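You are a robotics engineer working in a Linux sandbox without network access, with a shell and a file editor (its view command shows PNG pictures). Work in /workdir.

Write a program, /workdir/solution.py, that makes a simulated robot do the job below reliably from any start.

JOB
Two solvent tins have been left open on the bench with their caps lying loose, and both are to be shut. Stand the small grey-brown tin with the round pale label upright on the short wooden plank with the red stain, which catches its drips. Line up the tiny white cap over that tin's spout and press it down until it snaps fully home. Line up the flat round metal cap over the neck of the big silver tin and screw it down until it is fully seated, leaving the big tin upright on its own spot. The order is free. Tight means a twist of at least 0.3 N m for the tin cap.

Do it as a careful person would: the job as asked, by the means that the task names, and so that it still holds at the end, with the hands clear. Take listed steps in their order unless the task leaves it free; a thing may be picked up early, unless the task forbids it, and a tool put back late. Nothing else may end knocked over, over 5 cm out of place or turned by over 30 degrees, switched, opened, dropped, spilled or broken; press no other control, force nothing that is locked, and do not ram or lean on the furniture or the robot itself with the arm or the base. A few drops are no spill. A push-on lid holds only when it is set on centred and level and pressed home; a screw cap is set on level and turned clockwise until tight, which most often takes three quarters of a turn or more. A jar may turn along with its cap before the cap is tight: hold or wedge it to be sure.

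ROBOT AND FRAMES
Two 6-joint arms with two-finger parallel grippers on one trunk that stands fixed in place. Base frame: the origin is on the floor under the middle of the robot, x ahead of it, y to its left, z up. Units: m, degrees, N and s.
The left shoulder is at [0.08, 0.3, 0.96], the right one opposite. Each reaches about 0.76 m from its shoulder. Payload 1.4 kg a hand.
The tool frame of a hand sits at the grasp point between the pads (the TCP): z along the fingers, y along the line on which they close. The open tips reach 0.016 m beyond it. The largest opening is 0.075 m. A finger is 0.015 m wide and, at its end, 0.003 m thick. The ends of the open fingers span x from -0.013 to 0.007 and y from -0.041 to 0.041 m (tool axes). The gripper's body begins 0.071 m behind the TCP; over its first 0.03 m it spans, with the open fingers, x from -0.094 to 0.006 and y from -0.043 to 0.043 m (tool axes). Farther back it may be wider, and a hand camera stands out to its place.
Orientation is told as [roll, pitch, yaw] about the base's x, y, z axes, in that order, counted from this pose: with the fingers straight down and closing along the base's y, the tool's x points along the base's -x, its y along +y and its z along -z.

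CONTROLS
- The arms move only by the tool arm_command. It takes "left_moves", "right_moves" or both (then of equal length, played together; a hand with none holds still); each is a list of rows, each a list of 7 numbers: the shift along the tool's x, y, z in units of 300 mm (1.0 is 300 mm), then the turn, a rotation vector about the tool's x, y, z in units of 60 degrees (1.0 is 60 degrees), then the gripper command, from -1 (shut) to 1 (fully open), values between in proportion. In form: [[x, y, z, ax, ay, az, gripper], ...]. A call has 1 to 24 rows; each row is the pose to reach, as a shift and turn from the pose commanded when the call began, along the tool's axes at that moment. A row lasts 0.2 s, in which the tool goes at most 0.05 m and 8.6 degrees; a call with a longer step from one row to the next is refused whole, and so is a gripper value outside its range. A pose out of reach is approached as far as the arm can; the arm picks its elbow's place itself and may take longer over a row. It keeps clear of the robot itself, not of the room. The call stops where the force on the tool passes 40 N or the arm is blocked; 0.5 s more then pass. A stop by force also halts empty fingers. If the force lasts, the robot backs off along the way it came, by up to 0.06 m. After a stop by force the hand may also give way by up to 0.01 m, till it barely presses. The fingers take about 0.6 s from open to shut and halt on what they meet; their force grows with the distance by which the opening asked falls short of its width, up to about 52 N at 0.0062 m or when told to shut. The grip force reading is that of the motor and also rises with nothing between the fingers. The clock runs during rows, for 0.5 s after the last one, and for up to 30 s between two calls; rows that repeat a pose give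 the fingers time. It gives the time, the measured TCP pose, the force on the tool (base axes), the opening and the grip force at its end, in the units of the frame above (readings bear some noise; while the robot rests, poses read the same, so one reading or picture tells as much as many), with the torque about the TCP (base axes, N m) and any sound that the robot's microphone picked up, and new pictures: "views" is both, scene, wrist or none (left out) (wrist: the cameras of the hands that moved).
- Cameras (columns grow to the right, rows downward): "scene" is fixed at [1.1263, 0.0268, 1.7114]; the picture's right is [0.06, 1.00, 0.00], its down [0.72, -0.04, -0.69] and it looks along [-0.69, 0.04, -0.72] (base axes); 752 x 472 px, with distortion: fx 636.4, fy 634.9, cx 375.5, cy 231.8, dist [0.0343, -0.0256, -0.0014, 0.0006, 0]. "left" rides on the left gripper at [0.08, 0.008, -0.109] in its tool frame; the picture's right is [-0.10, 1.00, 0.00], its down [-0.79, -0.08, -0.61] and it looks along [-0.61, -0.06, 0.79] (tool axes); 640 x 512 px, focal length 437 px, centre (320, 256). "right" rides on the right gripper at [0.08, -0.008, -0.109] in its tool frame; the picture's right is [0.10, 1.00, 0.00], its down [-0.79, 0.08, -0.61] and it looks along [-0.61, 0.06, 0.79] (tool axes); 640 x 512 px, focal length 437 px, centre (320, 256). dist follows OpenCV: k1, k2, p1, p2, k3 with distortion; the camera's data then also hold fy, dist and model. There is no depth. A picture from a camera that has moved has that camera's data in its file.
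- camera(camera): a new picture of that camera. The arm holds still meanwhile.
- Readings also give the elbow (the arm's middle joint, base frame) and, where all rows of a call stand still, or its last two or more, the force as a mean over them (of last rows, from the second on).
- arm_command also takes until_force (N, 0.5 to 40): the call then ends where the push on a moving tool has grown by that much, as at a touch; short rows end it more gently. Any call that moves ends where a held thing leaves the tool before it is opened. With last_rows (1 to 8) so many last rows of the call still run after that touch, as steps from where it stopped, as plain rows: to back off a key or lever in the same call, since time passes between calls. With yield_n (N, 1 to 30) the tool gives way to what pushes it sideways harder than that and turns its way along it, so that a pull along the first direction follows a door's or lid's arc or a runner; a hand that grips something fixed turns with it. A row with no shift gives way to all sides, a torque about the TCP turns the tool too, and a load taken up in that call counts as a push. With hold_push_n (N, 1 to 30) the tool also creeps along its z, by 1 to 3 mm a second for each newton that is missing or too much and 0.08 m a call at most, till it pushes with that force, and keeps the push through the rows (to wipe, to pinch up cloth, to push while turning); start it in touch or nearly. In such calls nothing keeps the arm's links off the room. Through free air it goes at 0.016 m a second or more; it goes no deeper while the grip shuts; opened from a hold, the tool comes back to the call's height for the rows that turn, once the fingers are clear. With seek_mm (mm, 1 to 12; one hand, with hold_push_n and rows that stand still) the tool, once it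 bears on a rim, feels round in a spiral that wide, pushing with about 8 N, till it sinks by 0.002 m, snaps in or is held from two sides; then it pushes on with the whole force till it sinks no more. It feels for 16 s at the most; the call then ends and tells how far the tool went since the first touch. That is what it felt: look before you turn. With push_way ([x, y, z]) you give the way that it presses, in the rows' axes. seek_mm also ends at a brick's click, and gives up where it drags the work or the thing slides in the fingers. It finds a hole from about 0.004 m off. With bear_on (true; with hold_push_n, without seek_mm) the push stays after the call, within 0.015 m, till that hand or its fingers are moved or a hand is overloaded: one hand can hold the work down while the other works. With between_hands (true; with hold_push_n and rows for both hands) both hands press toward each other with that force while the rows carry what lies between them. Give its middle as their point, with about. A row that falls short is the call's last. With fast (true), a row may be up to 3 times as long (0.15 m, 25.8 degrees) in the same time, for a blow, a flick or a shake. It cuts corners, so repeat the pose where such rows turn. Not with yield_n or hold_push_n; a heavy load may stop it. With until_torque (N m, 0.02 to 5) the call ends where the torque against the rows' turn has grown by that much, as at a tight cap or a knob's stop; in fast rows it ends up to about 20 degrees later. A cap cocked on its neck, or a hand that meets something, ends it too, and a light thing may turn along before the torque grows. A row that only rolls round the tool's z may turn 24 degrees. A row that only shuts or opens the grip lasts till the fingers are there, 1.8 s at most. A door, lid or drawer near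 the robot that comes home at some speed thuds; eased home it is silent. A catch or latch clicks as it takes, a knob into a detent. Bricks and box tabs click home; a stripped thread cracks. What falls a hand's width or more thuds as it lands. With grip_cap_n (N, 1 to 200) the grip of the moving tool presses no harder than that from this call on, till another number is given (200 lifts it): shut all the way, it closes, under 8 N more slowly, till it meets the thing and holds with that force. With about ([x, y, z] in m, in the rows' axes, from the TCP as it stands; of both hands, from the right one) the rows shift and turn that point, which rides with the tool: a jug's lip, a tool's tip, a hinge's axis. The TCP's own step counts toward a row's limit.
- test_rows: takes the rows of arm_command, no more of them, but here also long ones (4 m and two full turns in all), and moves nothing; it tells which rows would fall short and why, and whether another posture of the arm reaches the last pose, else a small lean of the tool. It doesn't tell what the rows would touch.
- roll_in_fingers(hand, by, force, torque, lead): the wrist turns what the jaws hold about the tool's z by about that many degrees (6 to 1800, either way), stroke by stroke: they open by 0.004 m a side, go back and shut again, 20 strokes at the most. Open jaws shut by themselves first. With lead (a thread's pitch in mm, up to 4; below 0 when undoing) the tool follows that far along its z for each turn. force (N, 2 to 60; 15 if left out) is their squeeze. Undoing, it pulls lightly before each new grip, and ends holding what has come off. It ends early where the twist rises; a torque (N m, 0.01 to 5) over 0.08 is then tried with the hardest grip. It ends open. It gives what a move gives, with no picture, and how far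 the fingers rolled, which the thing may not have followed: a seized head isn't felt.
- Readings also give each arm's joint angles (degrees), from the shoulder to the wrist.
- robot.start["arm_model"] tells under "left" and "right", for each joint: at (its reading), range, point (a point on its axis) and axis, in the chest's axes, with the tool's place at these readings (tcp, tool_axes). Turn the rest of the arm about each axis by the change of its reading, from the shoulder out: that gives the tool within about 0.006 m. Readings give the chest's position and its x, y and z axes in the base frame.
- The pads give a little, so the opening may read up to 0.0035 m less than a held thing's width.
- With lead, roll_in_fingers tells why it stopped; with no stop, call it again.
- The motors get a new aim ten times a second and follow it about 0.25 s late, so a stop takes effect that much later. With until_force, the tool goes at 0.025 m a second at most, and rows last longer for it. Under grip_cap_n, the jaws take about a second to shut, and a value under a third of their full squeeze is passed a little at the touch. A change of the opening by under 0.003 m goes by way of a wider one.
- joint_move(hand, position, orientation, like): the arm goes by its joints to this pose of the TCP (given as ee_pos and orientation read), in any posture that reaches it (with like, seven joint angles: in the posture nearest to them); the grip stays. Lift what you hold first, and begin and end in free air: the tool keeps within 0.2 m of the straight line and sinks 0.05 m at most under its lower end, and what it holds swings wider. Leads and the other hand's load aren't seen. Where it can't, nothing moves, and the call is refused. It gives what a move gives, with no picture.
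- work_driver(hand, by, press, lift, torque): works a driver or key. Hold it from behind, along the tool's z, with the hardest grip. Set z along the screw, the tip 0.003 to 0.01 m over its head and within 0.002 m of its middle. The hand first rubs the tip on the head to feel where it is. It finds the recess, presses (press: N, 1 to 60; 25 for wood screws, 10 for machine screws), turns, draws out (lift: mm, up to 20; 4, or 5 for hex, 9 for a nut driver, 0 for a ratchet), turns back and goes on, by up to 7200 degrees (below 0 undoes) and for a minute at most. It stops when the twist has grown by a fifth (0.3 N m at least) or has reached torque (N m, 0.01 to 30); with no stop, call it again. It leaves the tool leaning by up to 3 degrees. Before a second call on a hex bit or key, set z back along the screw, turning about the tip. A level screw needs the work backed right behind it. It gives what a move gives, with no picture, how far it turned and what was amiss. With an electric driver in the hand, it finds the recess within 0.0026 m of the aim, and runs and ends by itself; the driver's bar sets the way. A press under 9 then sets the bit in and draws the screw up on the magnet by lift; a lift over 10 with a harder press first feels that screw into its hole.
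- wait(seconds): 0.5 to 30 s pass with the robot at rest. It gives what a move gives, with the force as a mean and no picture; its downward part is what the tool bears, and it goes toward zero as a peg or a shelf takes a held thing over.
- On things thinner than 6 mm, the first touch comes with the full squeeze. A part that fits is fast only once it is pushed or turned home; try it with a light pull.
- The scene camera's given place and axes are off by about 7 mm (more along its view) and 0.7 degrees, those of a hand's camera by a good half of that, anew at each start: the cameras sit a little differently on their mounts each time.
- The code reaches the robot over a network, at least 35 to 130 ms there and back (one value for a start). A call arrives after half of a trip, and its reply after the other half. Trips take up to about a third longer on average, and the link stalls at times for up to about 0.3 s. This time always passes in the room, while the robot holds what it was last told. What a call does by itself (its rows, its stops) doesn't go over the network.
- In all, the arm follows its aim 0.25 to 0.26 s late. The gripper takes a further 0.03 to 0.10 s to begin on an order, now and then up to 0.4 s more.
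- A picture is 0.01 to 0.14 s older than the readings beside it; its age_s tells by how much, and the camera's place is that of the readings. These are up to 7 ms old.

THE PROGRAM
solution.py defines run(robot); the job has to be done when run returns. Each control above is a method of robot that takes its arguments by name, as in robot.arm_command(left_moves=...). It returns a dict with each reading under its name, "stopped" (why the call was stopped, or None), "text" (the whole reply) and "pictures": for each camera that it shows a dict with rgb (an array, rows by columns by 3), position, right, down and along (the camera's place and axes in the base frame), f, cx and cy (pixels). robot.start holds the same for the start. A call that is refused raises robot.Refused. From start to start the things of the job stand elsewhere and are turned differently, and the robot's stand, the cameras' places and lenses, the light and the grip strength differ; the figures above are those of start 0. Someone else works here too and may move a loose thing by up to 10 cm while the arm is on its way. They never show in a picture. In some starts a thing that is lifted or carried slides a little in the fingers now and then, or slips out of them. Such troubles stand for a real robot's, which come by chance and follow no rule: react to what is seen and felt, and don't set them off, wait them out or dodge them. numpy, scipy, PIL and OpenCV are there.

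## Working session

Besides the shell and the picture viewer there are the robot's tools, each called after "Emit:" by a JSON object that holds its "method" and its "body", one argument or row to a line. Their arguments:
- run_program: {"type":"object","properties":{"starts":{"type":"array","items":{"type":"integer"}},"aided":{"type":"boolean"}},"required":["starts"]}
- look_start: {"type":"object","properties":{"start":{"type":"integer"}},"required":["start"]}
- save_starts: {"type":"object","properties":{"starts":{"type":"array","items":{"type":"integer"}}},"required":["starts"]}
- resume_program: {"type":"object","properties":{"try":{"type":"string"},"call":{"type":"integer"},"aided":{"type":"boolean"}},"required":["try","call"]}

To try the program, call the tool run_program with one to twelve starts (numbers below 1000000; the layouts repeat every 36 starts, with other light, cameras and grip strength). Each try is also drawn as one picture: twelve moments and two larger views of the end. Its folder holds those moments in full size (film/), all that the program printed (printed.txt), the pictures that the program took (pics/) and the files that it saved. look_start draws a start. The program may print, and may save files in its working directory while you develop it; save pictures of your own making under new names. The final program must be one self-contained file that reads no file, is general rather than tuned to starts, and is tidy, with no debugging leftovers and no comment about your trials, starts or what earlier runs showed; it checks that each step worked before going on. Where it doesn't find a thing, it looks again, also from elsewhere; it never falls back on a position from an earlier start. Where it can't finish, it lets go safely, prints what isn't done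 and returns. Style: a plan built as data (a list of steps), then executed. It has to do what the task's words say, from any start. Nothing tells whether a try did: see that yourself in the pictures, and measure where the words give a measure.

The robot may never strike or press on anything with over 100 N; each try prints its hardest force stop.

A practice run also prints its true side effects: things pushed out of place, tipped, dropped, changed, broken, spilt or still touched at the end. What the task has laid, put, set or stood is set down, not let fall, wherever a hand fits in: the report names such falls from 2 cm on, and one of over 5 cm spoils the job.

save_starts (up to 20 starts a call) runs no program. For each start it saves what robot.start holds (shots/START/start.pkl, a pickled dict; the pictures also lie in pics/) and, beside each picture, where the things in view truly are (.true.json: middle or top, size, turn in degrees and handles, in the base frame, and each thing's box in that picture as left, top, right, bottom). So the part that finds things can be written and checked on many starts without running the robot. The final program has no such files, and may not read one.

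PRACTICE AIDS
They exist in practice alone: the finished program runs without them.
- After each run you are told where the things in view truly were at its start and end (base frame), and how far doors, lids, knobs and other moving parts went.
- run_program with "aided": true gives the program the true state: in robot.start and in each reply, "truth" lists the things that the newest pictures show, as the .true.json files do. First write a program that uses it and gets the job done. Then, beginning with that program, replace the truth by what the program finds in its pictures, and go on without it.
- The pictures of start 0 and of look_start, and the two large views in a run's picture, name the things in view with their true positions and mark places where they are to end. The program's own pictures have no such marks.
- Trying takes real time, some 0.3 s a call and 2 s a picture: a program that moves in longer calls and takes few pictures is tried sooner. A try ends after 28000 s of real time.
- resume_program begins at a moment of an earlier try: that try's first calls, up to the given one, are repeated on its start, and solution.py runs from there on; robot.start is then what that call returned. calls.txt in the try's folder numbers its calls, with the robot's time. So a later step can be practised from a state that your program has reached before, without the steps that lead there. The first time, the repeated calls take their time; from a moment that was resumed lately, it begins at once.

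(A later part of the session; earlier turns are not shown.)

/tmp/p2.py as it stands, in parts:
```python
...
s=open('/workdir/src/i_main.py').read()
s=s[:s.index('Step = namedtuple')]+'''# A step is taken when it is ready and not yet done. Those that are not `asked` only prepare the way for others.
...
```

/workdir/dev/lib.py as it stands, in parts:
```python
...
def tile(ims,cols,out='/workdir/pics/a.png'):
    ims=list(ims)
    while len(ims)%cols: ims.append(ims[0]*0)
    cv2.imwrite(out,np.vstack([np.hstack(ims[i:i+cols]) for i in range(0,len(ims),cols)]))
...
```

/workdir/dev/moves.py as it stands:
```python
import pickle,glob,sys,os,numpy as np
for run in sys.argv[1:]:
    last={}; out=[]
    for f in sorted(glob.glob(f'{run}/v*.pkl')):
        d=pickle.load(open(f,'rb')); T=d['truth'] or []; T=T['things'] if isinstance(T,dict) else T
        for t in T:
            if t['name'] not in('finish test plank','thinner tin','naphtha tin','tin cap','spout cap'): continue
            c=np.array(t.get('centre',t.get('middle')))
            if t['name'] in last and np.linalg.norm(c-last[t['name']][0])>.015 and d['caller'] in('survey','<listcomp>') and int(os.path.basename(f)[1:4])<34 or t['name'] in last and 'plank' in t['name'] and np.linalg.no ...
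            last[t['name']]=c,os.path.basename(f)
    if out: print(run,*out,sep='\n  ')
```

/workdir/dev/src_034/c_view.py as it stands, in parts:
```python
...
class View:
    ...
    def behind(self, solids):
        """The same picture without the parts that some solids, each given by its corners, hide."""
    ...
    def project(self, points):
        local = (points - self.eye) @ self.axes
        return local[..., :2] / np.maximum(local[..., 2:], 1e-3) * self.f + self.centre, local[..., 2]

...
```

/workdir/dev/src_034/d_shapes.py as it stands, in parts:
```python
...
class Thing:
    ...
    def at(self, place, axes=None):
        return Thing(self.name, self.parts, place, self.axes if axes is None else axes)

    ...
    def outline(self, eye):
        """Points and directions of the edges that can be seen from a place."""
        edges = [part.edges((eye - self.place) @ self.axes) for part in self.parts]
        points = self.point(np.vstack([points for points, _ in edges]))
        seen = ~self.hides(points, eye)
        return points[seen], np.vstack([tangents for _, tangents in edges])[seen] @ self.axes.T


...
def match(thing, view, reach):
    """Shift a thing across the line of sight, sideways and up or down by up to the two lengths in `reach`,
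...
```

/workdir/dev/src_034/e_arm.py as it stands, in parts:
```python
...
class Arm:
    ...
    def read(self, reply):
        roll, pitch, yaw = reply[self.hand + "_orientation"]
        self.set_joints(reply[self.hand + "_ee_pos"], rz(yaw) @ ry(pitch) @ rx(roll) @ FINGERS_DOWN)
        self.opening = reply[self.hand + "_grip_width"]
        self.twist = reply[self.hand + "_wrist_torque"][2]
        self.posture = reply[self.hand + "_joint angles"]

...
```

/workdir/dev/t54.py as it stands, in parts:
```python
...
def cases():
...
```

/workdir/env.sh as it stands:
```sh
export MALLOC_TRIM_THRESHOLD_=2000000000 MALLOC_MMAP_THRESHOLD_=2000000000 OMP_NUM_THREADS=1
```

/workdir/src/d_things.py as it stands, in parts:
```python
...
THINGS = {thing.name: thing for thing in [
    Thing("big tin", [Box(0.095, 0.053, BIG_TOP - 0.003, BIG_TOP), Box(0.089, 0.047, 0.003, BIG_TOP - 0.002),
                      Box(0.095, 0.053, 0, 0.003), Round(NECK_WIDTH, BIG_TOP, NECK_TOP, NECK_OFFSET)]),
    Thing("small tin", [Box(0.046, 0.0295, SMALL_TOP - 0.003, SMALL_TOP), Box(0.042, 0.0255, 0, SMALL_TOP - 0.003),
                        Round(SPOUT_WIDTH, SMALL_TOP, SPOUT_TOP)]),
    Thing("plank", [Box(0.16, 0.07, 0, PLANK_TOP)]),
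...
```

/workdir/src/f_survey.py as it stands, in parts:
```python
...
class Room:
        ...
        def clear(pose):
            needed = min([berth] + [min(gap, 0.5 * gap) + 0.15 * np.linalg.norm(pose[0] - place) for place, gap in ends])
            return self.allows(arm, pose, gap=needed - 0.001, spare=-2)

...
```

Emit:
{"method": "run_program", "body": {
  "starts": [20018,20021,20024,20027,20030,20033,20036,20039,20042,20045,20048,20051],
  "aided": true
}}

```text
start 20018: the program ran to its end; ended at 692 s after 436 calls; force stops 0; side effects: none; picture: runs/043_start20018/film.png
truly, at the start (base frame, m): naphtha tin middle [0.57, -0.02, 0.962], turned -90.0 degrees; finish test plank middle [0.54, 0.241, 0.91], turned -84.0 degrees; thinner tin middle [0.59, -0.22, 0.993], turned -90.0 degrees; tin cap middle [0.53, -0.12, 0.906], turned -90.0 degrees; spout cap middle [0.52, 0.05, 0.908], turned -90.0 degrees; grimy bridge cover middle [0.775, 0.3, 0.908], turned -78.0 degrees; spare pickup middle [0.78, 0.2, 0.908], turned -82.0 degrees; nine volt battery middle [0.76, 0.135, 0.924], turned -90.0 degrees; parts dish middle [0.8, 0.45, 0.921], turned -90.0 degrees
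truly, at the end (base frame, m): naphtha tin middle [0.543, 0.244, 0.982], turned -97.0 degrees; finish test plank middle [0.54, 0.241, 0.91], turned -84.0 degrees; thinner tin middle [0.585, -0.223, 0.993], turned -90.0 degrees; spout cap middle [0.543, 0.244, 1.04], turned -107.0 degrees; tin cap middle [0.585, -0.248, 1.083], turned -20.0 degrees
truly, parts that move: cleaner start button slides from 0 (shut) to 3 (open) mm: -0 at the start, -0 to -0 on the way, -0 at the end; heat dial turns from 0 (shut) to 240 (open) degrees: 0 at the start, 0 to 0 on the way, 0 at the end; meter dial turns from 0 (shut) to 100 (open) degrees: 0 at the start, 0 to 0 on the way, 0 at the end
Trouble with 'stand the small tin on the plank': the plank is not where it was seen.

start 20021: the program ran to its end; ended at 486 s after 308 calls; force stops 0; side effects: none; picture: runs/043_start20021/film.png
truly, at the start (base frame, m): naphtha tin middle [0.57, 0.08, 0.962], turned -90.0 degrees; finish test plank middle [0.534, 0.273, 0.91], turned 154.0 degrees; thinner tin middle [0.59, -0.12, 0.993], turned -90.0 degrees; spout cap middle [0.52, 0.15, 0.908], turned -90.0 degrees; tin cap middle [0.53, -0.02, 0.906], turned -90.0 degrees; nine volt battery middle [0.76, 0.235, 0.924], turned -90.0 degrees; spare pickup middle [0.78, 0.3, 0.908], turned -82.0 degrees; grimy bridge cover middle [0.775, 0.4, 0.908], turned -78.0 degrees; iron cord middle [0.805, -0.329, 0.906]; solder spool middle [0.77, -0.13, 0.917], turned -150.0 degrees; nine volt battery middle [0.82, 0.235, 0.924], turned -80.0 degrees; red probe lead middle [0.803, 0.145, 0.903]
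truly, at the end (base frame, m): naphtha tin middle [0.538, 0.273, 0.982], turned -93.0 degrees; finish test plank middle [0.534, 0.273, 0.91], turned 153.0 degrees; thinner tin middle [0.588, -0.121, 0.993], turned -83.0 degrees; spout cap middle [0.538, 0.273, 1.04], turned -103.0 degrees; tin cap middle [0.591, -0.145, 1.083], turned 19.0 degrees
truly, parts that move: cleaner start button slides from 0 (shut) to 3 (open) mm: -0 at the start, -0 to -0 on the way, -0 at the end; heat dial turns from 0 (shut) to 240 (open) degrees: 0 at the start, 0 to 0 on the way, 0 at the end

start 20024: the program ran to its end; ended at 456 s after 285 calls; force stops 0; side effects: none; picture: runs/043_start20024/film.png
truly, at the start (base frame, m): naphtha tin middle [0.62, 0.08, 0.962], turned -90.0 degrees; finish test plank middle [0.65, 0.202, 0.91], turned 100.0 degrees; thinner tin middle [0.64, -0.12, 0.993], turned -90.0 degrees; spout cap middle [0.57, 0.15, 0.908], turned -90.0 degrees; tin cap middle [0.58, -0.02, 0.906], turned -90.0 degrees; nine volt battery middle [0.81, 0.235, 0.924], turned -90.0 degrees; spare pickup middle [0.83, 0.3, 0.908], turned -82.0 degrees; grimy bridge cover middle [0.825, 0.4, 0.908], turned -78.0 degrees
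truly, at the end (base frame, m): naphtha tin middle [0.714, 0.168, 0.982], turned -102.0 degrees; finish test plank middle [0.705, 0.169, 0.91], turned 102.0 degrees; thinner tin middle [0.638, -0.12, 0.993], turned -83.0 degrees; tin cap middle [0.641, -0.145, 1.083], turned -3.0 degrees; spout cap middle [0.714, 0.168, 1.04], turned -111.0 degrees
truly, parts that move: meter dial turns from 0 (shut) to 100 (open) degrees: 0 at the start, 0 to 0 on the way, 0 at the end; cleaner start button slides from 0 (shut) to 3 (open) mm: -0 at the start, -0 to -0 on the way, -0 at the end; heat dial turns from 0 (shut) to 240 (open) degrees: 0 at the start, 0 to 0 on the way, 0 at the end

start 20027: the program ran to its end; ended at 720 s after 441 calls; force stops 0; side effects: none; picture: runs/043_start20027/film.png
truly, at the start (base frame, m): naphtha tin middle [0.62, -0.02, 0.962], turned -90.0 degrees; finish test plank middle [0.532, 0.174, 0.91], turned 88.0 degrees; thinner tin middle [0.64, -0.22, 0.993], turned -90.0 degrees; tin cap middle [0.58, -0.12, 0.906], turned -90.0 degrees; spout cap middle [0.57, 0.05, 0.908], turned -90.0 degrees; grimy bridge cover middle [0.825, 0.3, 0.908], turned -78.0 degrees; solder spool middle [0.82, -0.23, 0.917], turned -150.0 degrees; spare pickup middle [0.83, 0.2, 0.908], turned -82.0 degrees; nine volt battery middle [0.81, 0.135, 0.924], turned -90.0 degrees
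truly, at the end (base frame, m): naphtha tin middle [0.536, 0.173, 0.982], turned -105.0 degrees; finish test plank middle [0.532, 0.174, 0.91], turned 88.0 degrees; thinner tin middle [0.64, -0.219, 0.993], turned -89.0 degrees; spout cap middle [0.536, 0.173, 1.04], turned -113.0 degrees; tin cap middle [0.641, -0.244, 1.083], turned 6.0 degrees
truly, parts that move: heat dial turns from 0 (shut) to 240 (open) degrees: 0 at the start, 0 to 0 on the way, 0 at the end
Trouble with 'stand the small tin on the plank': the plank is not where it was seen.

start 20030: the program ran to its end; ended at 463 s after 276 calls; force stops 0; side effects: none; picture: runs/043_start20030/film.png
truly, at the start (base frame, m): naphtha tin middle [0.57, 0.08, 0.962], turned -90.0 degrees; finish test plank middle [0.518, 0.249, 0.91], turned -16.0 degrees; thinner tin middle [0.59, -0.12, 0.993], turned -90.0 degrees; spout cap middle [0.52, 0.15, 0.908], turned -90.0 degrees; tin cap middle [0.53, -0.02, 0.906], turned -90.0 degrees; iron cord middle [0.805, -0.329, 0.906]; solder spool middle [0.77, -0.13, 0.917], turned -150.0 degrees
truly, at the end (base frame, m): naphtha tin middle [0.521, 0.249, 0.982], turned -96.0 degrees; finish test plank middle [0.518, 0.249, 0.91], turned -16.0 degrees; thinner tin middle [0.592, -0.122, 0.993], turned -82.0 degrees; spout cap middle [0.521, 0.249, 1.04], turned -103.0 degrees; tin cap middle [0.595, -0.147, 1.083], turned 22.0 degrees
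truly, parts that move: cleaner start button slides from 0 (shut) to 3 (open) mm: -0 at the start, -0 to -0 on the way, -0 at the end; heat dial turns from 0 (shut) to 240 (open) degrees: 0 at the start, 0 to 0 on the way, 0 at the end; meter dial turns from 0 (shut) to 100 (open) degrees: 0 at the start, 0 to 0 on the way, 0 at the end

start 20033: the program ran to its end; ended at 593 s after 358 calls; force stops 0; side effects: none; picture: runs/043_start20033/film.png
truly, at the start (base frame, m): naphtha tin middle [0.62, 0.03, 0.962], turned -90.0 degrees; finish test plank middle [0.698, 0.298, 0.91], turned -96.0 degrees; thinner tin middle [0.64, -0.17, 0.993], turned -90.0 degrees; spout cap middle [0.57, 0.1, 0.908], turned -90.0 degrees; tin cap middle [0.58, -0.07, 0.906], turned -90.0 degrees; nine volt battery middle [0.81, 0.185, 0.924], turned -90.0 degrees; grimy bridge cover middle [0.825, 0.35, 0.908], turned -78.0 degrees; spare pickup middle [0.83, 0.25, 0.908], turned -82.0 degrees; solder spool middle [0.82, -0.18, 0.917], turned -150.0 degrees
truly, at the end (base frame, m): naphtha tin middle [0.699, 0.297, 0.982], turned -89.0 degrees; finish test plank middle [0.698, 0.298, 0.91], turned -96.0 degrees; thinner tin middle [0.642, -0.174, 0.993], turned -88.0 degrees; tin cap middle [0.643, -0.199, 1.083], turned 2.0 degrees; spout cap middle [0.699, 0.297, 1.04], turned -95.0 degrees
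truly, parts that move: cleaner start button slides from 0 (shut) to 3 (open) mm: -0 at the start, -0 to -0 on the way, -0 at the end; heat dial turns from 0 (shut) to 240 (open) degrees: 0 at the start, 0 to 0 on the way, 0 at the end

start 20036: the program ran to its end; ended at 475 s after 297 calls; force stops 0; side effects: none; picture: runs/043_start20036/film.png
truly, at the start (base frame, m): naphtha tin middle [0.57, 0.08, 0.962], turned -90.0 degrees; finish test plank middle [0.557, 0.281, 0.91], turned 176.0 degrees; thinner tin middle [0.59, -0.12, 0.993], turned -90.0 degrees; spout cap middle [0.52, 0.15, 0.908], turned -90.0 degrees; tin cap middle [0.53, -0.02, 0.906], turned -90.0 degrees; iron cord middle [0.805, -0.329, 0.906]; solder spool middle [0.77, -0.13, 0.917], turned -150.0 degrees; red probe lead middle [0.803, 0.145, 0.903]
truly, at the end (base frame, m): naphtha tin middle [0.559, 0.281, 0.982], turned -92.0 degrees; finish test plank middle [0.557, 0.281, 0.91], turned 176.0 degrees; thinner tin middle [0.591, -0.121, 0.993], turned -83.0 degrees; spout cap middle [0.559, 0.281, 1.04], turned -96.0 degrees; tin cap middle [0.594, -0.146, 1.083], turned 10.0 degrees
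truly, parts that move: cleaner start button slides from 0 (shut) to 3 (open) mm: -0 at the start, -0 to -0 on the way, -0 at the end; heat dial turns from 0 (shut) to 240 (open) degrees: 0 at the start, 0 to 0 on the way, 0 at the end; meter dial turns from 0 (shut) to 100 (open) degrees: 0 at the start, 0 to 0 on the way, 0 at the end

start 20039: the program ran to its end; ended at 478 s after 279 calls; force stops 0; side effects: none; picture: runs/043_start20039/film.png
truly, at the start (base frame, m): naphtha tin middle [0.57, 0.03, 0.962], turned -90.0 degrees; finish test plank middle [0.63, 0.243, 0.91], turned 61.0 degrees; thinner tin middle [0.59, -0.17, 0.993], turned -90.0 degrees; spout cap middle [0.52, 0.1, 0.908], turned -90.0 degrees; nine volt battery middle [0.76, 0.185, 0.924], turned -90.0 degrees; grimy bridge cover middle [0.775, 0.35, 0.908], turned -78.0 degrees; spare pickup middle [0.78, 0.25, 0.908], turned -82.0 degrees; solder spool middle [0.77, -0.18, 0.917], turned -150.0 degrees; iron cord middle [0.805, -0.379, 0.906]; nine volt battery middle [0.82, 0.185, 0.924], turned -80.0 degrees; wiring block middle [0.78, -0.085, 0.916], turned -90.0 degrees
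truly, at the end (base frame, m): naphtha tin middle [0.642, 0.245, 0.982], turned -96.0 degrees; finish test plank middle [0.63, 0.243, 0.91], turned 61.0 degrees; thinner tin middle [0.591, -0.173, 0.993], turned -84.0 degrees; tin cap middle [0.594, -0.198, 1.083], turned 9.0 degrees; spout cap middle [0.642, 0.245, 1.04], turned -101.0 degrees
truly, parts that move: cleaner start button slides from 0 (shut) to 3 (open) mm: -0 at the start, -0 to -0 on the way, -0 at the end; meter dial turns from 0 (shut) to 100 (open) degrees: 0 at the start, 0 to 0 on the way, 0 at the end

start 20042: the program ran to its end; ended at 489 s after 307 calls; force stops 0; side effects: none; picture: runs/043_start20042/film.png
truly, at the start (base frame, m): naphtha tin middle [0.52, 0.03, 0.962], turned -90.0 degrees; finish test plank middle [0.498, 0.31, 0.91], turned -110.0 degrees; thinner tin middle [0.54, -0.17, 0.993], turned -90.0 degrees; spout cap middle [0.47, 0.1, 0.908], turned -90.0 degrees; tin cap middle [0.48, -0.07, 0.906], turned -90.0 degrees; nine volt battery middle [0.71, 0.185, 0.924], turned -90.0 degrees; grimy bridge cover middle [0.725, 0.35, 0.908], turned -78.0 degrees; spare pickup middle [0.73, 0.25, 0.908], turned -82.0 degrees; solder spool middle [0.72, -0.18, 0.917], turned -150.0 degrees
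truly, at the end (base frame, m): naphtha tin middle [0.5, 0.312, 0.982], turned -89.0 degrees; finish test plank middle [0.498, 0.31, 0.91], turned -110.0 degrees; thinner tin middle [0.54, -0.17, 0.993], turned -91.0 degrees; spout cap middle [0.5, 0.312, 1.04], turned -92.0 degrees; tin cap middle [0.54, -0.195, 1.083], turned 19.0 degrees
truly, parts that move: cleaner start button slides from 0 (shut) to 3 (open) mm: -0 at the start, -0 to -0 on the way, -0 at the end; heat dial turns from 0 (shut) to 240 (open) degrees: 0 at the start, 0 to 0 on the way, 0 at the end; meter dial turns from 0 (shut) to 100 (open) degrees: 0 at the start, 0 to 0 on the way, 0 at the end

start 20045: the program ran to its end; ended at 611 s after 390 calls; force stops 0; side effects: none; picture: runs/043_start20045/film.png
truly, at the start (base frame, m): naphtha tin middle [0.62, 0.03, 0.962], turned -90.0 degrees; finish test plank middle [0.53, 0.266, 0.91], turned -91.0 degrees; thinner tin middle [0.64, -0.17, 0.993], turned -90.0 degrees; spout cap middle [0.57, 0.1, 0.908], turned -90.0 degrees; tin cap middle [0.58, -0.07, 0.906], turned -90.0 degrees; grimy bridge cover middle [0.825, 0.35, 0.908], turned -78.0 degrees; spare pickup middle [0.83, 0.25, 0.908], turned -82.0 degrees
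truly, at the end (base frame, m): naphtha tin middle [0.535, 0.265, 0.982], turned -94.0 degrees; finish test plank middle [0.53, 0.266, 0.91], turned -91.0 degrees; thinner tin middle [0.638, -0.169, 0.993], turned -90.0 degrees; spout cap middle [0.535, 0.265, 1.04], turned -105.0 degrees; tin cap middle [0.638, -0.194, 1.083], turned -17.0 degrees
truly, parts that move: meter dial turns from 0 (shut) to 100 (open) degrees: 0 at the start, 0 to 0 on the way, 0 at the end; heat dial turns from 0 (shut) to 240 (open) degrees: 0 at the start, 0 to 0 on the way, 0 at the end

start 20048: the program ran to its end; ended at 597 s after 369 calls; force stops 0; side effects: none; picture: runs/043_start20048/film.png
truly, at the start (base frame, m): naphtha tin middle [0.62, 0.03, 0.962], turned -90.0 degrees; finish test plank middle [0.675, 0.34, 0.91], turned 169.0 degrees; thinner tin middle [0.64, -0.17, 0.993], turned -90.0 degrees; spout cap middle [0.57, 0.1, 0.908], turned -90.0 degrees; tin cap middle [0.58, -0.07, 0.906], turned -90.0 degrees; nine volt battery middle [0.81, 0.185, 0.924], turned -90.0 degrees; grimy bridge cover middle [0.825, 0.35, 0.908], turned -78.0 degrees; spare pickup middle [0.83, 0.25, 0.908], turned -82.0 degrees; solder spool middle [0.82, -0.18, 0.917], turned -150.0 degrees
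truly, at the end (base frame, m): naphtha tin middle [0.675, 0.34, 0.982], turned -86.0 degrees; finish test plank middle [0.675, 0.34, 0.91], turned 169.0 degrees; thinner tin middle [0.636, -0.168, 0.993], turned -89.0 degrees; tin cap middle [0.636, -0.193, 1.083], turned -11.0 degrees; spout cap middle [0.675, 0.34, 1.04], turned -92.0 degrees
truly, parts that move: cleaner start button slides from 0 (shut) to 3 (open) mm: -0 at the start, -0 to -0 on the way, -0 at the end; ultrasonic cleaner lid turns from 0 (shut) to 98 (open) degrees: -0 at the start, -0 to -0 on the way, -0 at the end; heat dial turns from 0 (shut) to 240 (open) degrees: 0 at the start, 0 to 0 on the way, 0 at the end; meter dial turns from 0 (shut) to 100 (open) degrees: 0 at the start, 0 to 0 on the way, 0 at the end

start 20051: the program ran to its end; ended at 613 s after 365 calls; force stops 0; side effects: none; picture: runs/043_start20051/film.png
truly, at the start (base frame, m): naphtha tin middle [0.57, -0.02, 0.962], turned -90.0 degrees; finish test plank middle [0.508, 0.262, 0.91], turned -45.0 degrees; thinner tin middle [0.59, -0.22, 0.993], turned -90.0 degrees; tin cap middle [0.53, -0.12, 0.906], turned -90.0 degrees; spout cap middle [0.52, 0.05, 0.908], turned -90.0 degrees; solder spool middle [0.77, -0.23, 0.917], turned -150.0 degrees; wiring block middle [0.78, -0.135, 0.916], turned -90.0 degrees; iron cord middle [0.805, -0.429, 0.906]
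truly, at the end (base frame, m): naphtha tin middle [0.511, 0.262, 0.982], turned -95.0 degrees; finish test plank middle [0.508, 0.262, 0.91], turned -45.0 degrees; thinner tin middle [0.586, -0.22, 0.993], turned -89.0 degrees; spout cap middle [0.511, 0.262, 1.04], turned -74.0 degrees; tin cap middle [0.586, -0.245, 1.083], turned -20.0 degrees
truly, parts that move: cleaner start button slides from 0 (shut) to 3 (open) mm: -0 at the start, -0 to -0 on the way, -0 at the end; heat dial turns from 0 (shut) to 240 (open) degrees: 0 at the start, 0 to 0 on the way, 0 at the end; meter dial turns from 0 (shut) to 100 (open) degrees: 0 at the start, 0 to 0 on the way, 0 at the end
```

```bash
cd /workdir; python3 dev/summ.py 043
```

```text
20018 press:9o/3pl/snap13 stand:/12st ! stand:2/9st bring set:6o/1pl screw:5x T.12 .15 .25 .43 .51 .48 .58 max-free [0.16] leave
20021 press:10o/4pl/snap13 stand:2/9st set:3o/1pl screw:5x T.08 .14 .09 .23 .46 .5 .6 max-free [0.16]
20024 press:4o/1pl/snap13 stand:2/5st set:2o/1pl screw:4x T.1 .08 .19 .44 .53 .51 .63 max-free [0.13]
20027 press:6o/1pl/snap13 stand:/12st ! stand:0/9st bring bring set:2o/1pl screw:5x T.14 .32 .38 .42 .49 .52 .64 max-free [0.14] leave
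20030 press:3o/1pl/snap9 stand:2/9st set:2o/1pl screw:5x T.05 .07 .13 .22 .5 .54 .54 max-free [0.14]
20033 press:3o/1pl/snap13 stand:0/9st bring set:5o/1pl screw:5x T.1 .19 .4 .45 .49 .54 .54 max-free [0.22] leave
20036 press:7o/2pl/snap9 stand:0/9st set:4o/1pl screw:4x T.06 .11 .2 .45 .48 .55 .66 max-free [0.13]
20039 press:2o/1pl/snap9 stand:16,4/6st set:3o/1pl screw:4x T.11 .27 .33 .35 .46 .55 .61 max-free [0.17]
20042 press:4o/1pl/snap9 stand:0/9st set:8o/2pl screw:4x T.12 .08 .24 .37 .47 .56 .61 max-free [0.12]
20045 press:9o/2pl/snap13 stand:2/9st bring set:6o/1pl screw:5x T.08 .29 .37 .4 .46 .5 .64 max-free [0.15] leave
20048 press:4o/1pl/snap9 stand:0/9st bring set:5o/2pl screw:5x T.1 .17 .48 .37 .53 .62 .67 max-free [0.14] leave
20051 press:3o/1pl/snap9 stand:0/9st bring set:7o/2pl screw:5x T.29 .35 .33 .42 .49 .51 .6 max-free [0.16] leave
```

```bash
cd /workdir && . env.sh; grep -h " plank \[.*s0" runs/043*/log.txt | grep match | tr -s ' ' | tr '\n' ';'; python3 dev/moves.py runs/043_start20024; cat > dev/t59.py <<'EOF'
exec(open('/workdir/dev/t54.py').read().split("if __name__")[0])
ims=[]
for name,d,v0,v,tin,pl,ax,t in cases():
    p=THINGS['plank'].at(*d['things']['plank'][1:]); v=v.behind([tin.outline(v.eye)[0]]); s=match(p,v,(.004,.0025))
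    if s.support<.53:
        im=v.rgb[:,:,::-1].copy(); x=v.project(s.outline(v.eye)[0])[0]
        for a,ok in zip(x,v.clear(x)): cv2.circle(im,np.int32(a),2,(0,255,0) if ok else (0,0,255),-1)
        ims.append(cv2.resize(im[::-1,::-1],(520,416))); print(name,round(s.support,2))
tile(ims[:6],3)
EOF
python3 dev/t59.py
```

```text
121[201] match r 121 plank [-1.6 -2.5] s0.45;177[302] match r 177 plank [-1.1 -1.8] s0.43;126[208] match r 126 plank [ 1.4 -0.5] s0.78;108[182] match r 108 plank [-0.4 -0.9] s0.60;110[190] match r 110 plank [ 0.9 -0.6] s0.45;162[284] match r 162 plank [ 0.3 -0.8] s0.47;98[179] match r 98 plank [1.9 0.2] s0.70;99[183] match r 99 plank [ 0.7 -1.1] s0.70;115[198] match r 115 plank [ 1.3 -1.8] s0.80;97[182] match r 97 plank [1.9 0.2] s0.61;105[190] match r 105 plank [2. 0.8] s0.64;125[211] match r 125 plank [-0.3 -1. ] s0.66;105[189] match r 105 plank [ 0.9 -2.9] s0.79;97[186] match r 97 plank [-0.2 -0.5] s0.68;runs/043_start20024
  finish test plank v035_left.pkl->v037_left.pkl [0.65  0.202 0.91 ]->[0.704 0.169 0.91 ] tcp [[0.55, 0.15, 0.94], [0.29, -0.32, 1.1]]
034_start4022 0.47
034_start5029 0.53
043_start20018 0.45
043_start20018 0.43
043_start20027 0.45
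043_start20027 0.47
```

View /workdir/pics/a.png

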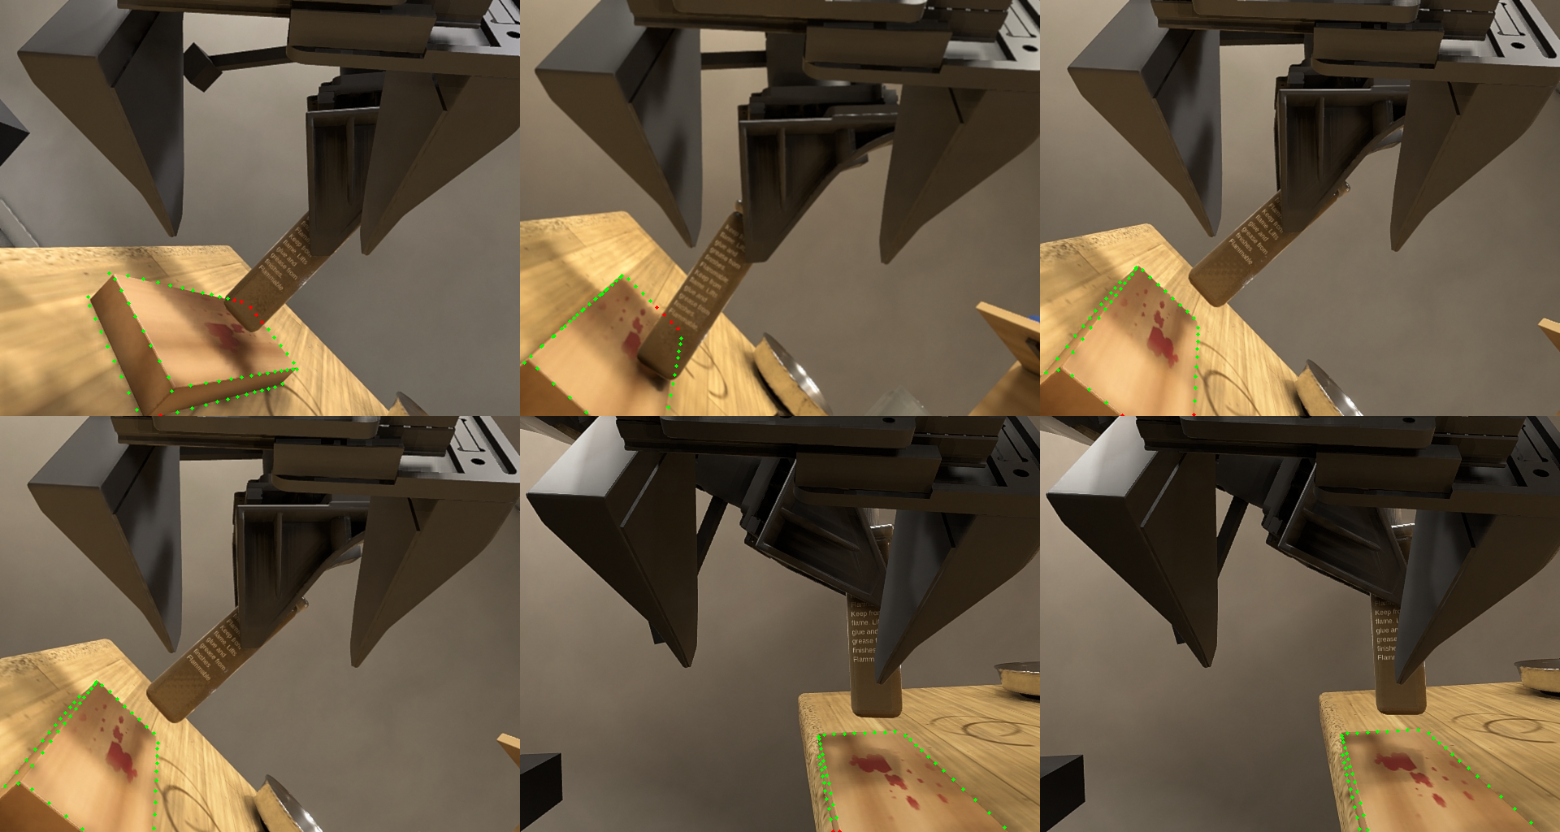

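```bash
cd /workdir && ls && cat mk.sh && wc -l src/*.py
```

```text
__pycache__
dev
env.sh
mk.sh
pics
runs
shots
solution.py
src
start0
survey.py
#!/bin/bash
# ./mk.sh [RUN/jobN.pkl] : dev build ; ./mk.sh final
cd /workdir
if [ "$1" = final ]; then cat src/[a-w]_*.py > solution.py
else cat src/[a-w]_*.py dev/d.py dev/hooks.py > solution.py; [ -n "$1" ] && echo "RESUME='$1'" >> solution.py; [ -n "$2" ] && cat $2 >> solution.py; fi
python3 -m py_compile solution.py
  125 src/a_geom.py
  198 src/b_calib.py
   84 src/c_view.py
  146 src/d_shapes.py
  150 src/d_things.py
  200 src/e_arm.py
  208 src/f_survey.py
  114 src/g_grip.py
  386 src/h_steps.py
   89 src/i_main.py
 1700 total
```

```bash
cd /workdir && cat src/f_survey.py src/i_main.py
```

```text
# ---------------------------------------------------------------- the room

# Poses of the left hand (x, y, z, yaw, pitch, roll); the right hand mirrors them.
REST = (0.30, 0.32, 1.10, 0, 30, 0)
SURVEY = np.array([(0.36, 0.33, 1.07, -40, 50, -30), (0.37, 0.31, 1.07, -35, 35, -80), (0.38, 0.13, 1.15, -65, 40, -80),
                   (0.46, 0.21, 1.14, 0, 35, -60), (0.29, 0.15, 1.14, 5, 40, 0), (0.43, 0.22, 1.14, 25, 50, 80),
                   (0.54, 0.13, 1.19, -30, 50, 80), (0.49, 0.20, 1.20, -20, 40, 80), (0.46, 0.40, 1.16, -20, 50, 80)])
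ELSEWHERE = np.array([0, 0.05, 0, 10, 0, 0])
LEAST_SUPPORT = {"white cap": 0.5, "metal cap": 0.45, "plank": 0.5, "big tin": 0.38, "small tin": 0.33}  # in one picture

# The hand as balls in the tool frame (x, y, z, radius); a finger's y counts from its pad.
FINGER_BALLS = np.array([[x, y, z, radius] for xs, y, z, radius in [
    ((0.002, -0.01), 0.0015, 0.012, 0.004), ((0.001, -0.019), 0.003, 0.0, 0.006),
    ((0.0, -0.016, -0.032), 0.004, -0.017, 0.008), ((-0.003, -0.026, -0.05), 0.008, -0.037, 0.011),
    ((-0.004, -0.032, -0.06, -0.088), 0.016, -0.063, 0.016)] for x in xs])
BODY_BALLS = np.array([[x, y, -0.085, 0.028] for x in (-0.02, -0.07) for y in (-0.022, 0.022)] + [
    [-0.044, 0, -0.125, 0.047], [-0.044, 0, -0.17, 0.045], [0.04, 0, -0.115, 0.022], [0.085, 0, -0.116, 0.027]])
DETOURS = [None, (0.0, 0.05), (0.06, 0.0), (0.05, 0.08), (0.03, 0.2), (0.14, 0.12), (0.1, 0.25)]  # back, up


def mirrored(hand, x, y, z, yaw, pitch, roll):
    side = SIDE[hand]
    return np.array([x, side * y, z]), aim(side * yaw, pitch, side * roll)


def resting(arm):
    return np.linalg.norm(arm.pose()[0] - mirrored(arm.hand, *REST)[0]) < 0.03


def outward(arm, point):
    """The bearing of a point from an arm's root."""
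    return bearing(point - arm_root(arm.hand))


def balls_of(arm, pose, opening):
    """Centres and radii of the balls that stand for an arm, and which of them are fingers or load."""
    tips = [(FINGER_BALLS + [0, opening / 2, 0, 0]) * [1, side, 1, 1] for side in (-1, 1)]
    if arm.held is not None:
        tips += [np.r_[arm.held.point([0, 0, height]), 0.027] for height in np.arange(0.017, arm.held.parts[0].top, 0.03)]
    balls = np.vstack(tips + [BODY_BALLS])
    joints = forward(arm.hand, inverse(arm.hand, *pose))[2]
    links = np.vstack([np.linspace(joints[2], joints[3], 6), (joints[3] + joints[4]) / 2])
    centres = np.vstack([pose[0] + balls[:, :3] @ pose[1].T, links])
    return centres, np.r_[balls[:, 3], [0.042] * len(links)], np.arange(len(centres)) < len(balls) - len(BODY_BALLS)


class Room:
    """What is known of the bench and the things on it, and how the arms get about among them."""

    def __init__(self, robot):
        self.rig = Rig(robot)
        self.arms = list(self.rig.arms.values())
        self.things, self.doubted = {}, []
        self.bench = self.edge = None

    def other(self, arm):
        return self.arms[arm.hand == self.arms[0].hand]

    def supposing(self, *things):
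        """The same room with some things elsewhere."""
        room = copy.copy(self)
        room.things = {**self.things, **{thing.name: thing for thing in things}}
        room.arms = [copy.copy(arm) for arm in self.arms]
        return room

    def gap(self, arm, pose, opening=None, near=()):
        """The least clearance of an arm in a pose. Its fingers may touch what `near` names."""
        centres, radii, fingers = balls_of(arm, pose, arm.opening if opening is None else opening)
        gaps = {name: -thing.depth(centres) for name, thing in self.things.items()}
        gaps["bench"] = np.maximum(self.edge - centres[:, 0], centres[:, 2] - self.bench)
        other = self.other(arm)
        other_centres, other_radii, _ = balls_of(other, other.goal, other.opening)
        gaps["arm"] = (np.linalg.norm(centres[:, None] - other_centres, axis=2) - other_radii).min(1) - 0.01
        return min((gap - radii)[~fingers if name in near else slice(None)].min() for name, gap in gaps.items())

    def allows(self, arm, pose, opening=None, near=(), gap=0.006, spare=4):
        """Whether an arm reaches a pose with degrees to spare at each joint, and clear of the room."""
        return margin(arm.joints_for(pose)) > spare and self.gap(arm, pose, opening, near) > gap

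    def route(self, arm, goal, berth=0.025):
        """The shortest path to a pose, out of a few, that gives the room a berth, or None.
        A load is carried in straight lines."""
        start = arm.goal

        def detour(pose, step):
            if step is None:
                return []
            place = pose[0] - step[0] * heading(outward(arm, pose[0])) + step[1] * UP
            return [(np.minimum(place, [1, 1, self.bench + 0.27]), pose[1])]

        def leg(first, last):
            if arm.held is not None:
                return straight(first, last, 0.6)
            count = len(straight(first, last, 0.6))
            return [self.rig.calibration.true_pose(arm.hand, q, 0.0)
                    for q in np.linspace(arm.joints_for(first), arm.joints_for(last), count + 1)[1:]]

        ends = [(pose[0], self.gap(arm, pose)) for pose in (start, goal)]

        def clear(pose):
            needed = min([berth] + [min(gap, 0.5 * gap) + 0.15 * np.linalg.norm(pose[0] - place) for place, gap in ends])
            return self.allows(arm, pose, gap=needed - 0.001, spare=-2)

        ways = [[start] + detour(start, leave) + detour(goal, arrive) + [goal] for leave, arrive in product(DETOURS, repeat=2)]
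        for way in sorted(ways, key=lambda way: np.linalg.norm(np.diff([place for place, _ in way], axis=0), axis=1).sum()):
            if all(clear(pose) for pose in way[1:-1]):
                path = [pose for first, last in zip(way, way[1:]) for pose in leg(first, last)]
                if all(clear(pose) for pose in path):
                    return path
        return None

    def travel(self, arm, goals):
        """Go to the first of some poses to which there is a clear way."""
        path = next(filter(None, (self.route(arm, goal, berth) for goal in goals for berth in (0.025, 0.011))), None)
        if path is None:
            raise Trouble(f"the {arm.hand} arm has no clear way")
        arm.follow(path, 0.8 if arm.held is None else 0.5)

    def rest(self, arms):
        """Bring arms back to their resting poses, the one with a clear way first."""
        away = [arm for arm in arms if not resting(arm)]
        if len(away) == 2 and self.route(away[0], mirrored(away[0].hand, *REST)) is None:
            away.reverse()
        for arm in away:
            self.travel(arm, [mirrored(arm.hand, *REST)])
            arm.anchor(arm.command)
            arm.open_to(WIDEST)

    def raise_arms(self):
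        for arm in self.arms:
            arm.shift([-0.02, 0, 0.12], 0.7, free=False)
            arm.anchor(inverse(arm.hand, *mirrored(arm.hand, *REST)))

    def survey(self, tour):
        """Pictures from both hands along a tour of poses above the bench."""
        views = []
        for stop in list(tour) + [REST]:
            poses = {arm: mirrored(arm.hand, *stop) for arm in self.arms}
            if all(margin(arm.joints_for(pose)) > -2 for arm, pose in poses.items()):
                self.rig.play({arm: arm.commands([pose] * 2, 1.0) for arm, pose in poses.items()})
                views += [arm.look() for arm in self.arms if stop is not REST]
        return views

    def look_round(self):
        """Find all the things; where one is missing, look again from elsewhere."""
        views, expected = [], self.things
        tours = [SURVEY] if self.bench is None else [SURVEY[::2], SURVEY[1::2]]
        self.rest(self.arms)
        for tour in tours + [SURVEY + ELSEWHERE]:
            views += self.survey(tour)
            if self.bench is None and self.rig.calibration.fit(views):
                self.bench = self.rig.calibration.bench
                self.edge = bench_edge(views, self.bench)
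                for arm in self.arms:
                    arm.goal = arm.pose()
            if self.bench is not None:
                self.things = find_things(views, self.bench, expected)
            if len(self.things) == len(THINGS):
                break

    def confirm(self, arm, name, strict=True):
        """Look whether a thing is still in its place, and take over its sideways shift.
        A doubt about a place is raised once: if the thing is then found there again, it is there."""
        view, thing = self.unhidden(arm.look()), self.things[name]
        seen = match(thing, view, (0.004, 0.0025))
        if seen.support < (LEAST_SUPPORT[name] if strict else 0.2):
            if all(np.linalg.norm(thing.place - place) > 0.005 for place in self.doubted):
                self.doubted.append(thing.place)
                raise Trouble(f"the {name} is not where it was seen")
        level = across_sight(view, thing.place)[0]
        shift = level * (level @ (seen.place - thing.place))
        self.things[name] = thing.at(thing.place + shift)
        return shift

    def unhidden(self, view, loads=True):
        """A picture without what the other hand's nearer finger, or a thing in a hand, hides."""
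        solids = []
        for arm in self.arms:
            place, axes = arm.pose()
            if arm.hand != view.hand:
                side = np.sign((view.eye - place) @ axes[:, 1])
                solids += [place + part @ axes.T for part in finger_parts(arm.opening, side)]
            if loads and arm.held is not None:
                solids.append(arm.carried().outline(view.eye)[0])
        return view.behind([corners for corners in solids if view.project(corners)[1].min() > 0.02])

    def viewpoints(self, arm, point, sideways):
        """Poses that bring a hand's camera close to a point, to see it as nearly along `sideways` as it can."""
        offset, mount = self.rig.calibration.mount(arm.hand)
        side = SIDE[arm.hand]
        level = bearing(-sideways * np.sign(sideways[1]) * side)
        places = product((0, 12, 24, 36, 48, 60), (0.21, 0.24, 0.27, 0.3, 0.34, 0.38, 0.43, 0.5), (14, 24))
        for askew, distance, dip in sorted(places, key=lambda p: p[1] / np.cos(np.radians(p[0])) + 0.002 * p[2]):
            axes = rz(level + side * askew) @ ry(dip)
            eye, upside_down = point - distance * axes[:, 0], axes[:, [1, 2, 0]]
            sight = np.linspace(eye, point - 0.08 * axes[:, 0], 20)
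            if any(thing.depth(sight).max() > -0.015 for thing in self.things.values()):
                continue
            for roll, (pan, tilt) in product((0, -45, 45, -80, 80), ((0, 15), (16, 15), (-16, 15), (0, 3))):
                tool = upside_down @ rz(side * roll) @ ry(pan) @ rx(-tilt) @ mount.T
                if self.allows(arm, (eye - tool @ offset, tool), gap=0.02):
                    yield eye - tool @ offset, tool
                    break

    def watch(self, arm, point, sideways):
        self.travel(arm, self.viewpoints(arm, point, sideways))


# ---------------------------------------------------------------- the plan

class Job(Room):
    """The room, with what has been heard and felt of the work so far."""

    def __init__(self, robot):
        super().__init__(robot)
        self.snapped = self.tight = False
        self.turned = 0
        self.spot = None


def seen(*names):
    return lambda job: all(name in job.things for name in names)


def cap_at_hand(name):
    return lambda job: name in job.things and TIN_OF[name] in job.things and (on_tin(job, name) or bool(cap_grip(job, name)))


def white_cap_home(job):
    return job.snapped and on_tin(job, "white cap")


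def metal_cap_on(job):
    return on_tin(job, "metal cap")


def metal_cap_tight(job):
    return job.tight and metal_cap_on(job)


# A step is taken when it is ready and not yet done. Those that are not `asked` only prepare the way for others.
Step = namedtuple("Step", "name asked ready action done")
PLAN = [
    Step("lay the white cap where a hand can take it to its tin", False,
         seen("white cap", "small tin"), partial(move_cap_aside, name="white cap"), cap_at_hand("white cap")),
    Step("press the white cap home on the small tin", True,
         cap_at_hand("white cap"), snap_white_cap, white_cap_home),
    Step("stand the small tin on the plank", True,
         seen("small tin", "plank"), stand_tin_on_plank, tin_on_plank),
    Step("bring the big tin within reach of both hands", False,
         seen("metal cap", "big tin"), bring_big_tin_near, big_tin_in_reach),
    Step("lay the metal cap where a hand can take it to its tin", False,
         seen("metal cap", "big tin"), partial(move_cap_aside, name="metal cap"), cap_at_hand("metal cap")),
    Step("set the metal cap on the big tin's neck", True,
         lambda job: cap_at_hand("metal cap")(job) and big_tin_in_reach(job), set_metal_cap_on, metal_cap_on),
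    Step("screw the metal cap tight", True,
         lambda job: metal_cap_on(job) and big_tin_in_reach(job), tighten_metal_cap, metal_cap_tight),
    Step("leave the big tin on its own spot", True,
         seen("big tin"), return_big_tin, tin_on_its_spot),
]
ATTEMPTS = 6


def attempt(job, name, action):
    """Whether an action ran to its end. Whatever breaks it off, the hands let go safely."""
    try:
        action(job)
    except Exception as trouble:
        print(f"Trouble with '{name}': {trouble}.")
        let_go(job)
        return False
    return True


def carry_out(job):
    """Look round, take the first step that is still open, look at what came of it, and so on."""
    attempts = Counter()
    while any(attempt(job, "look round", Job.look_round) for _ in range(3)):
        step = next((step for step in PLAN if attempts[step] < ATTEMPTS and not step.done(job) and step.ready(job)), None)
        if step is None:
            return
        attempts[step] += 1
        attempt(job, step.name, step.action)


def run(robot):
    job = Job(robot)
    if attempt(job, "raise the arms", Job.raise_arms):
        carry_out(job)
    for name in THINGS:
        if name not in job.things:
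            print(f"Not found: the {name}.")
    for step in PLAN:
        if step.asked and not step.done(job):
            print(f"Not done: {step.name}.")
```

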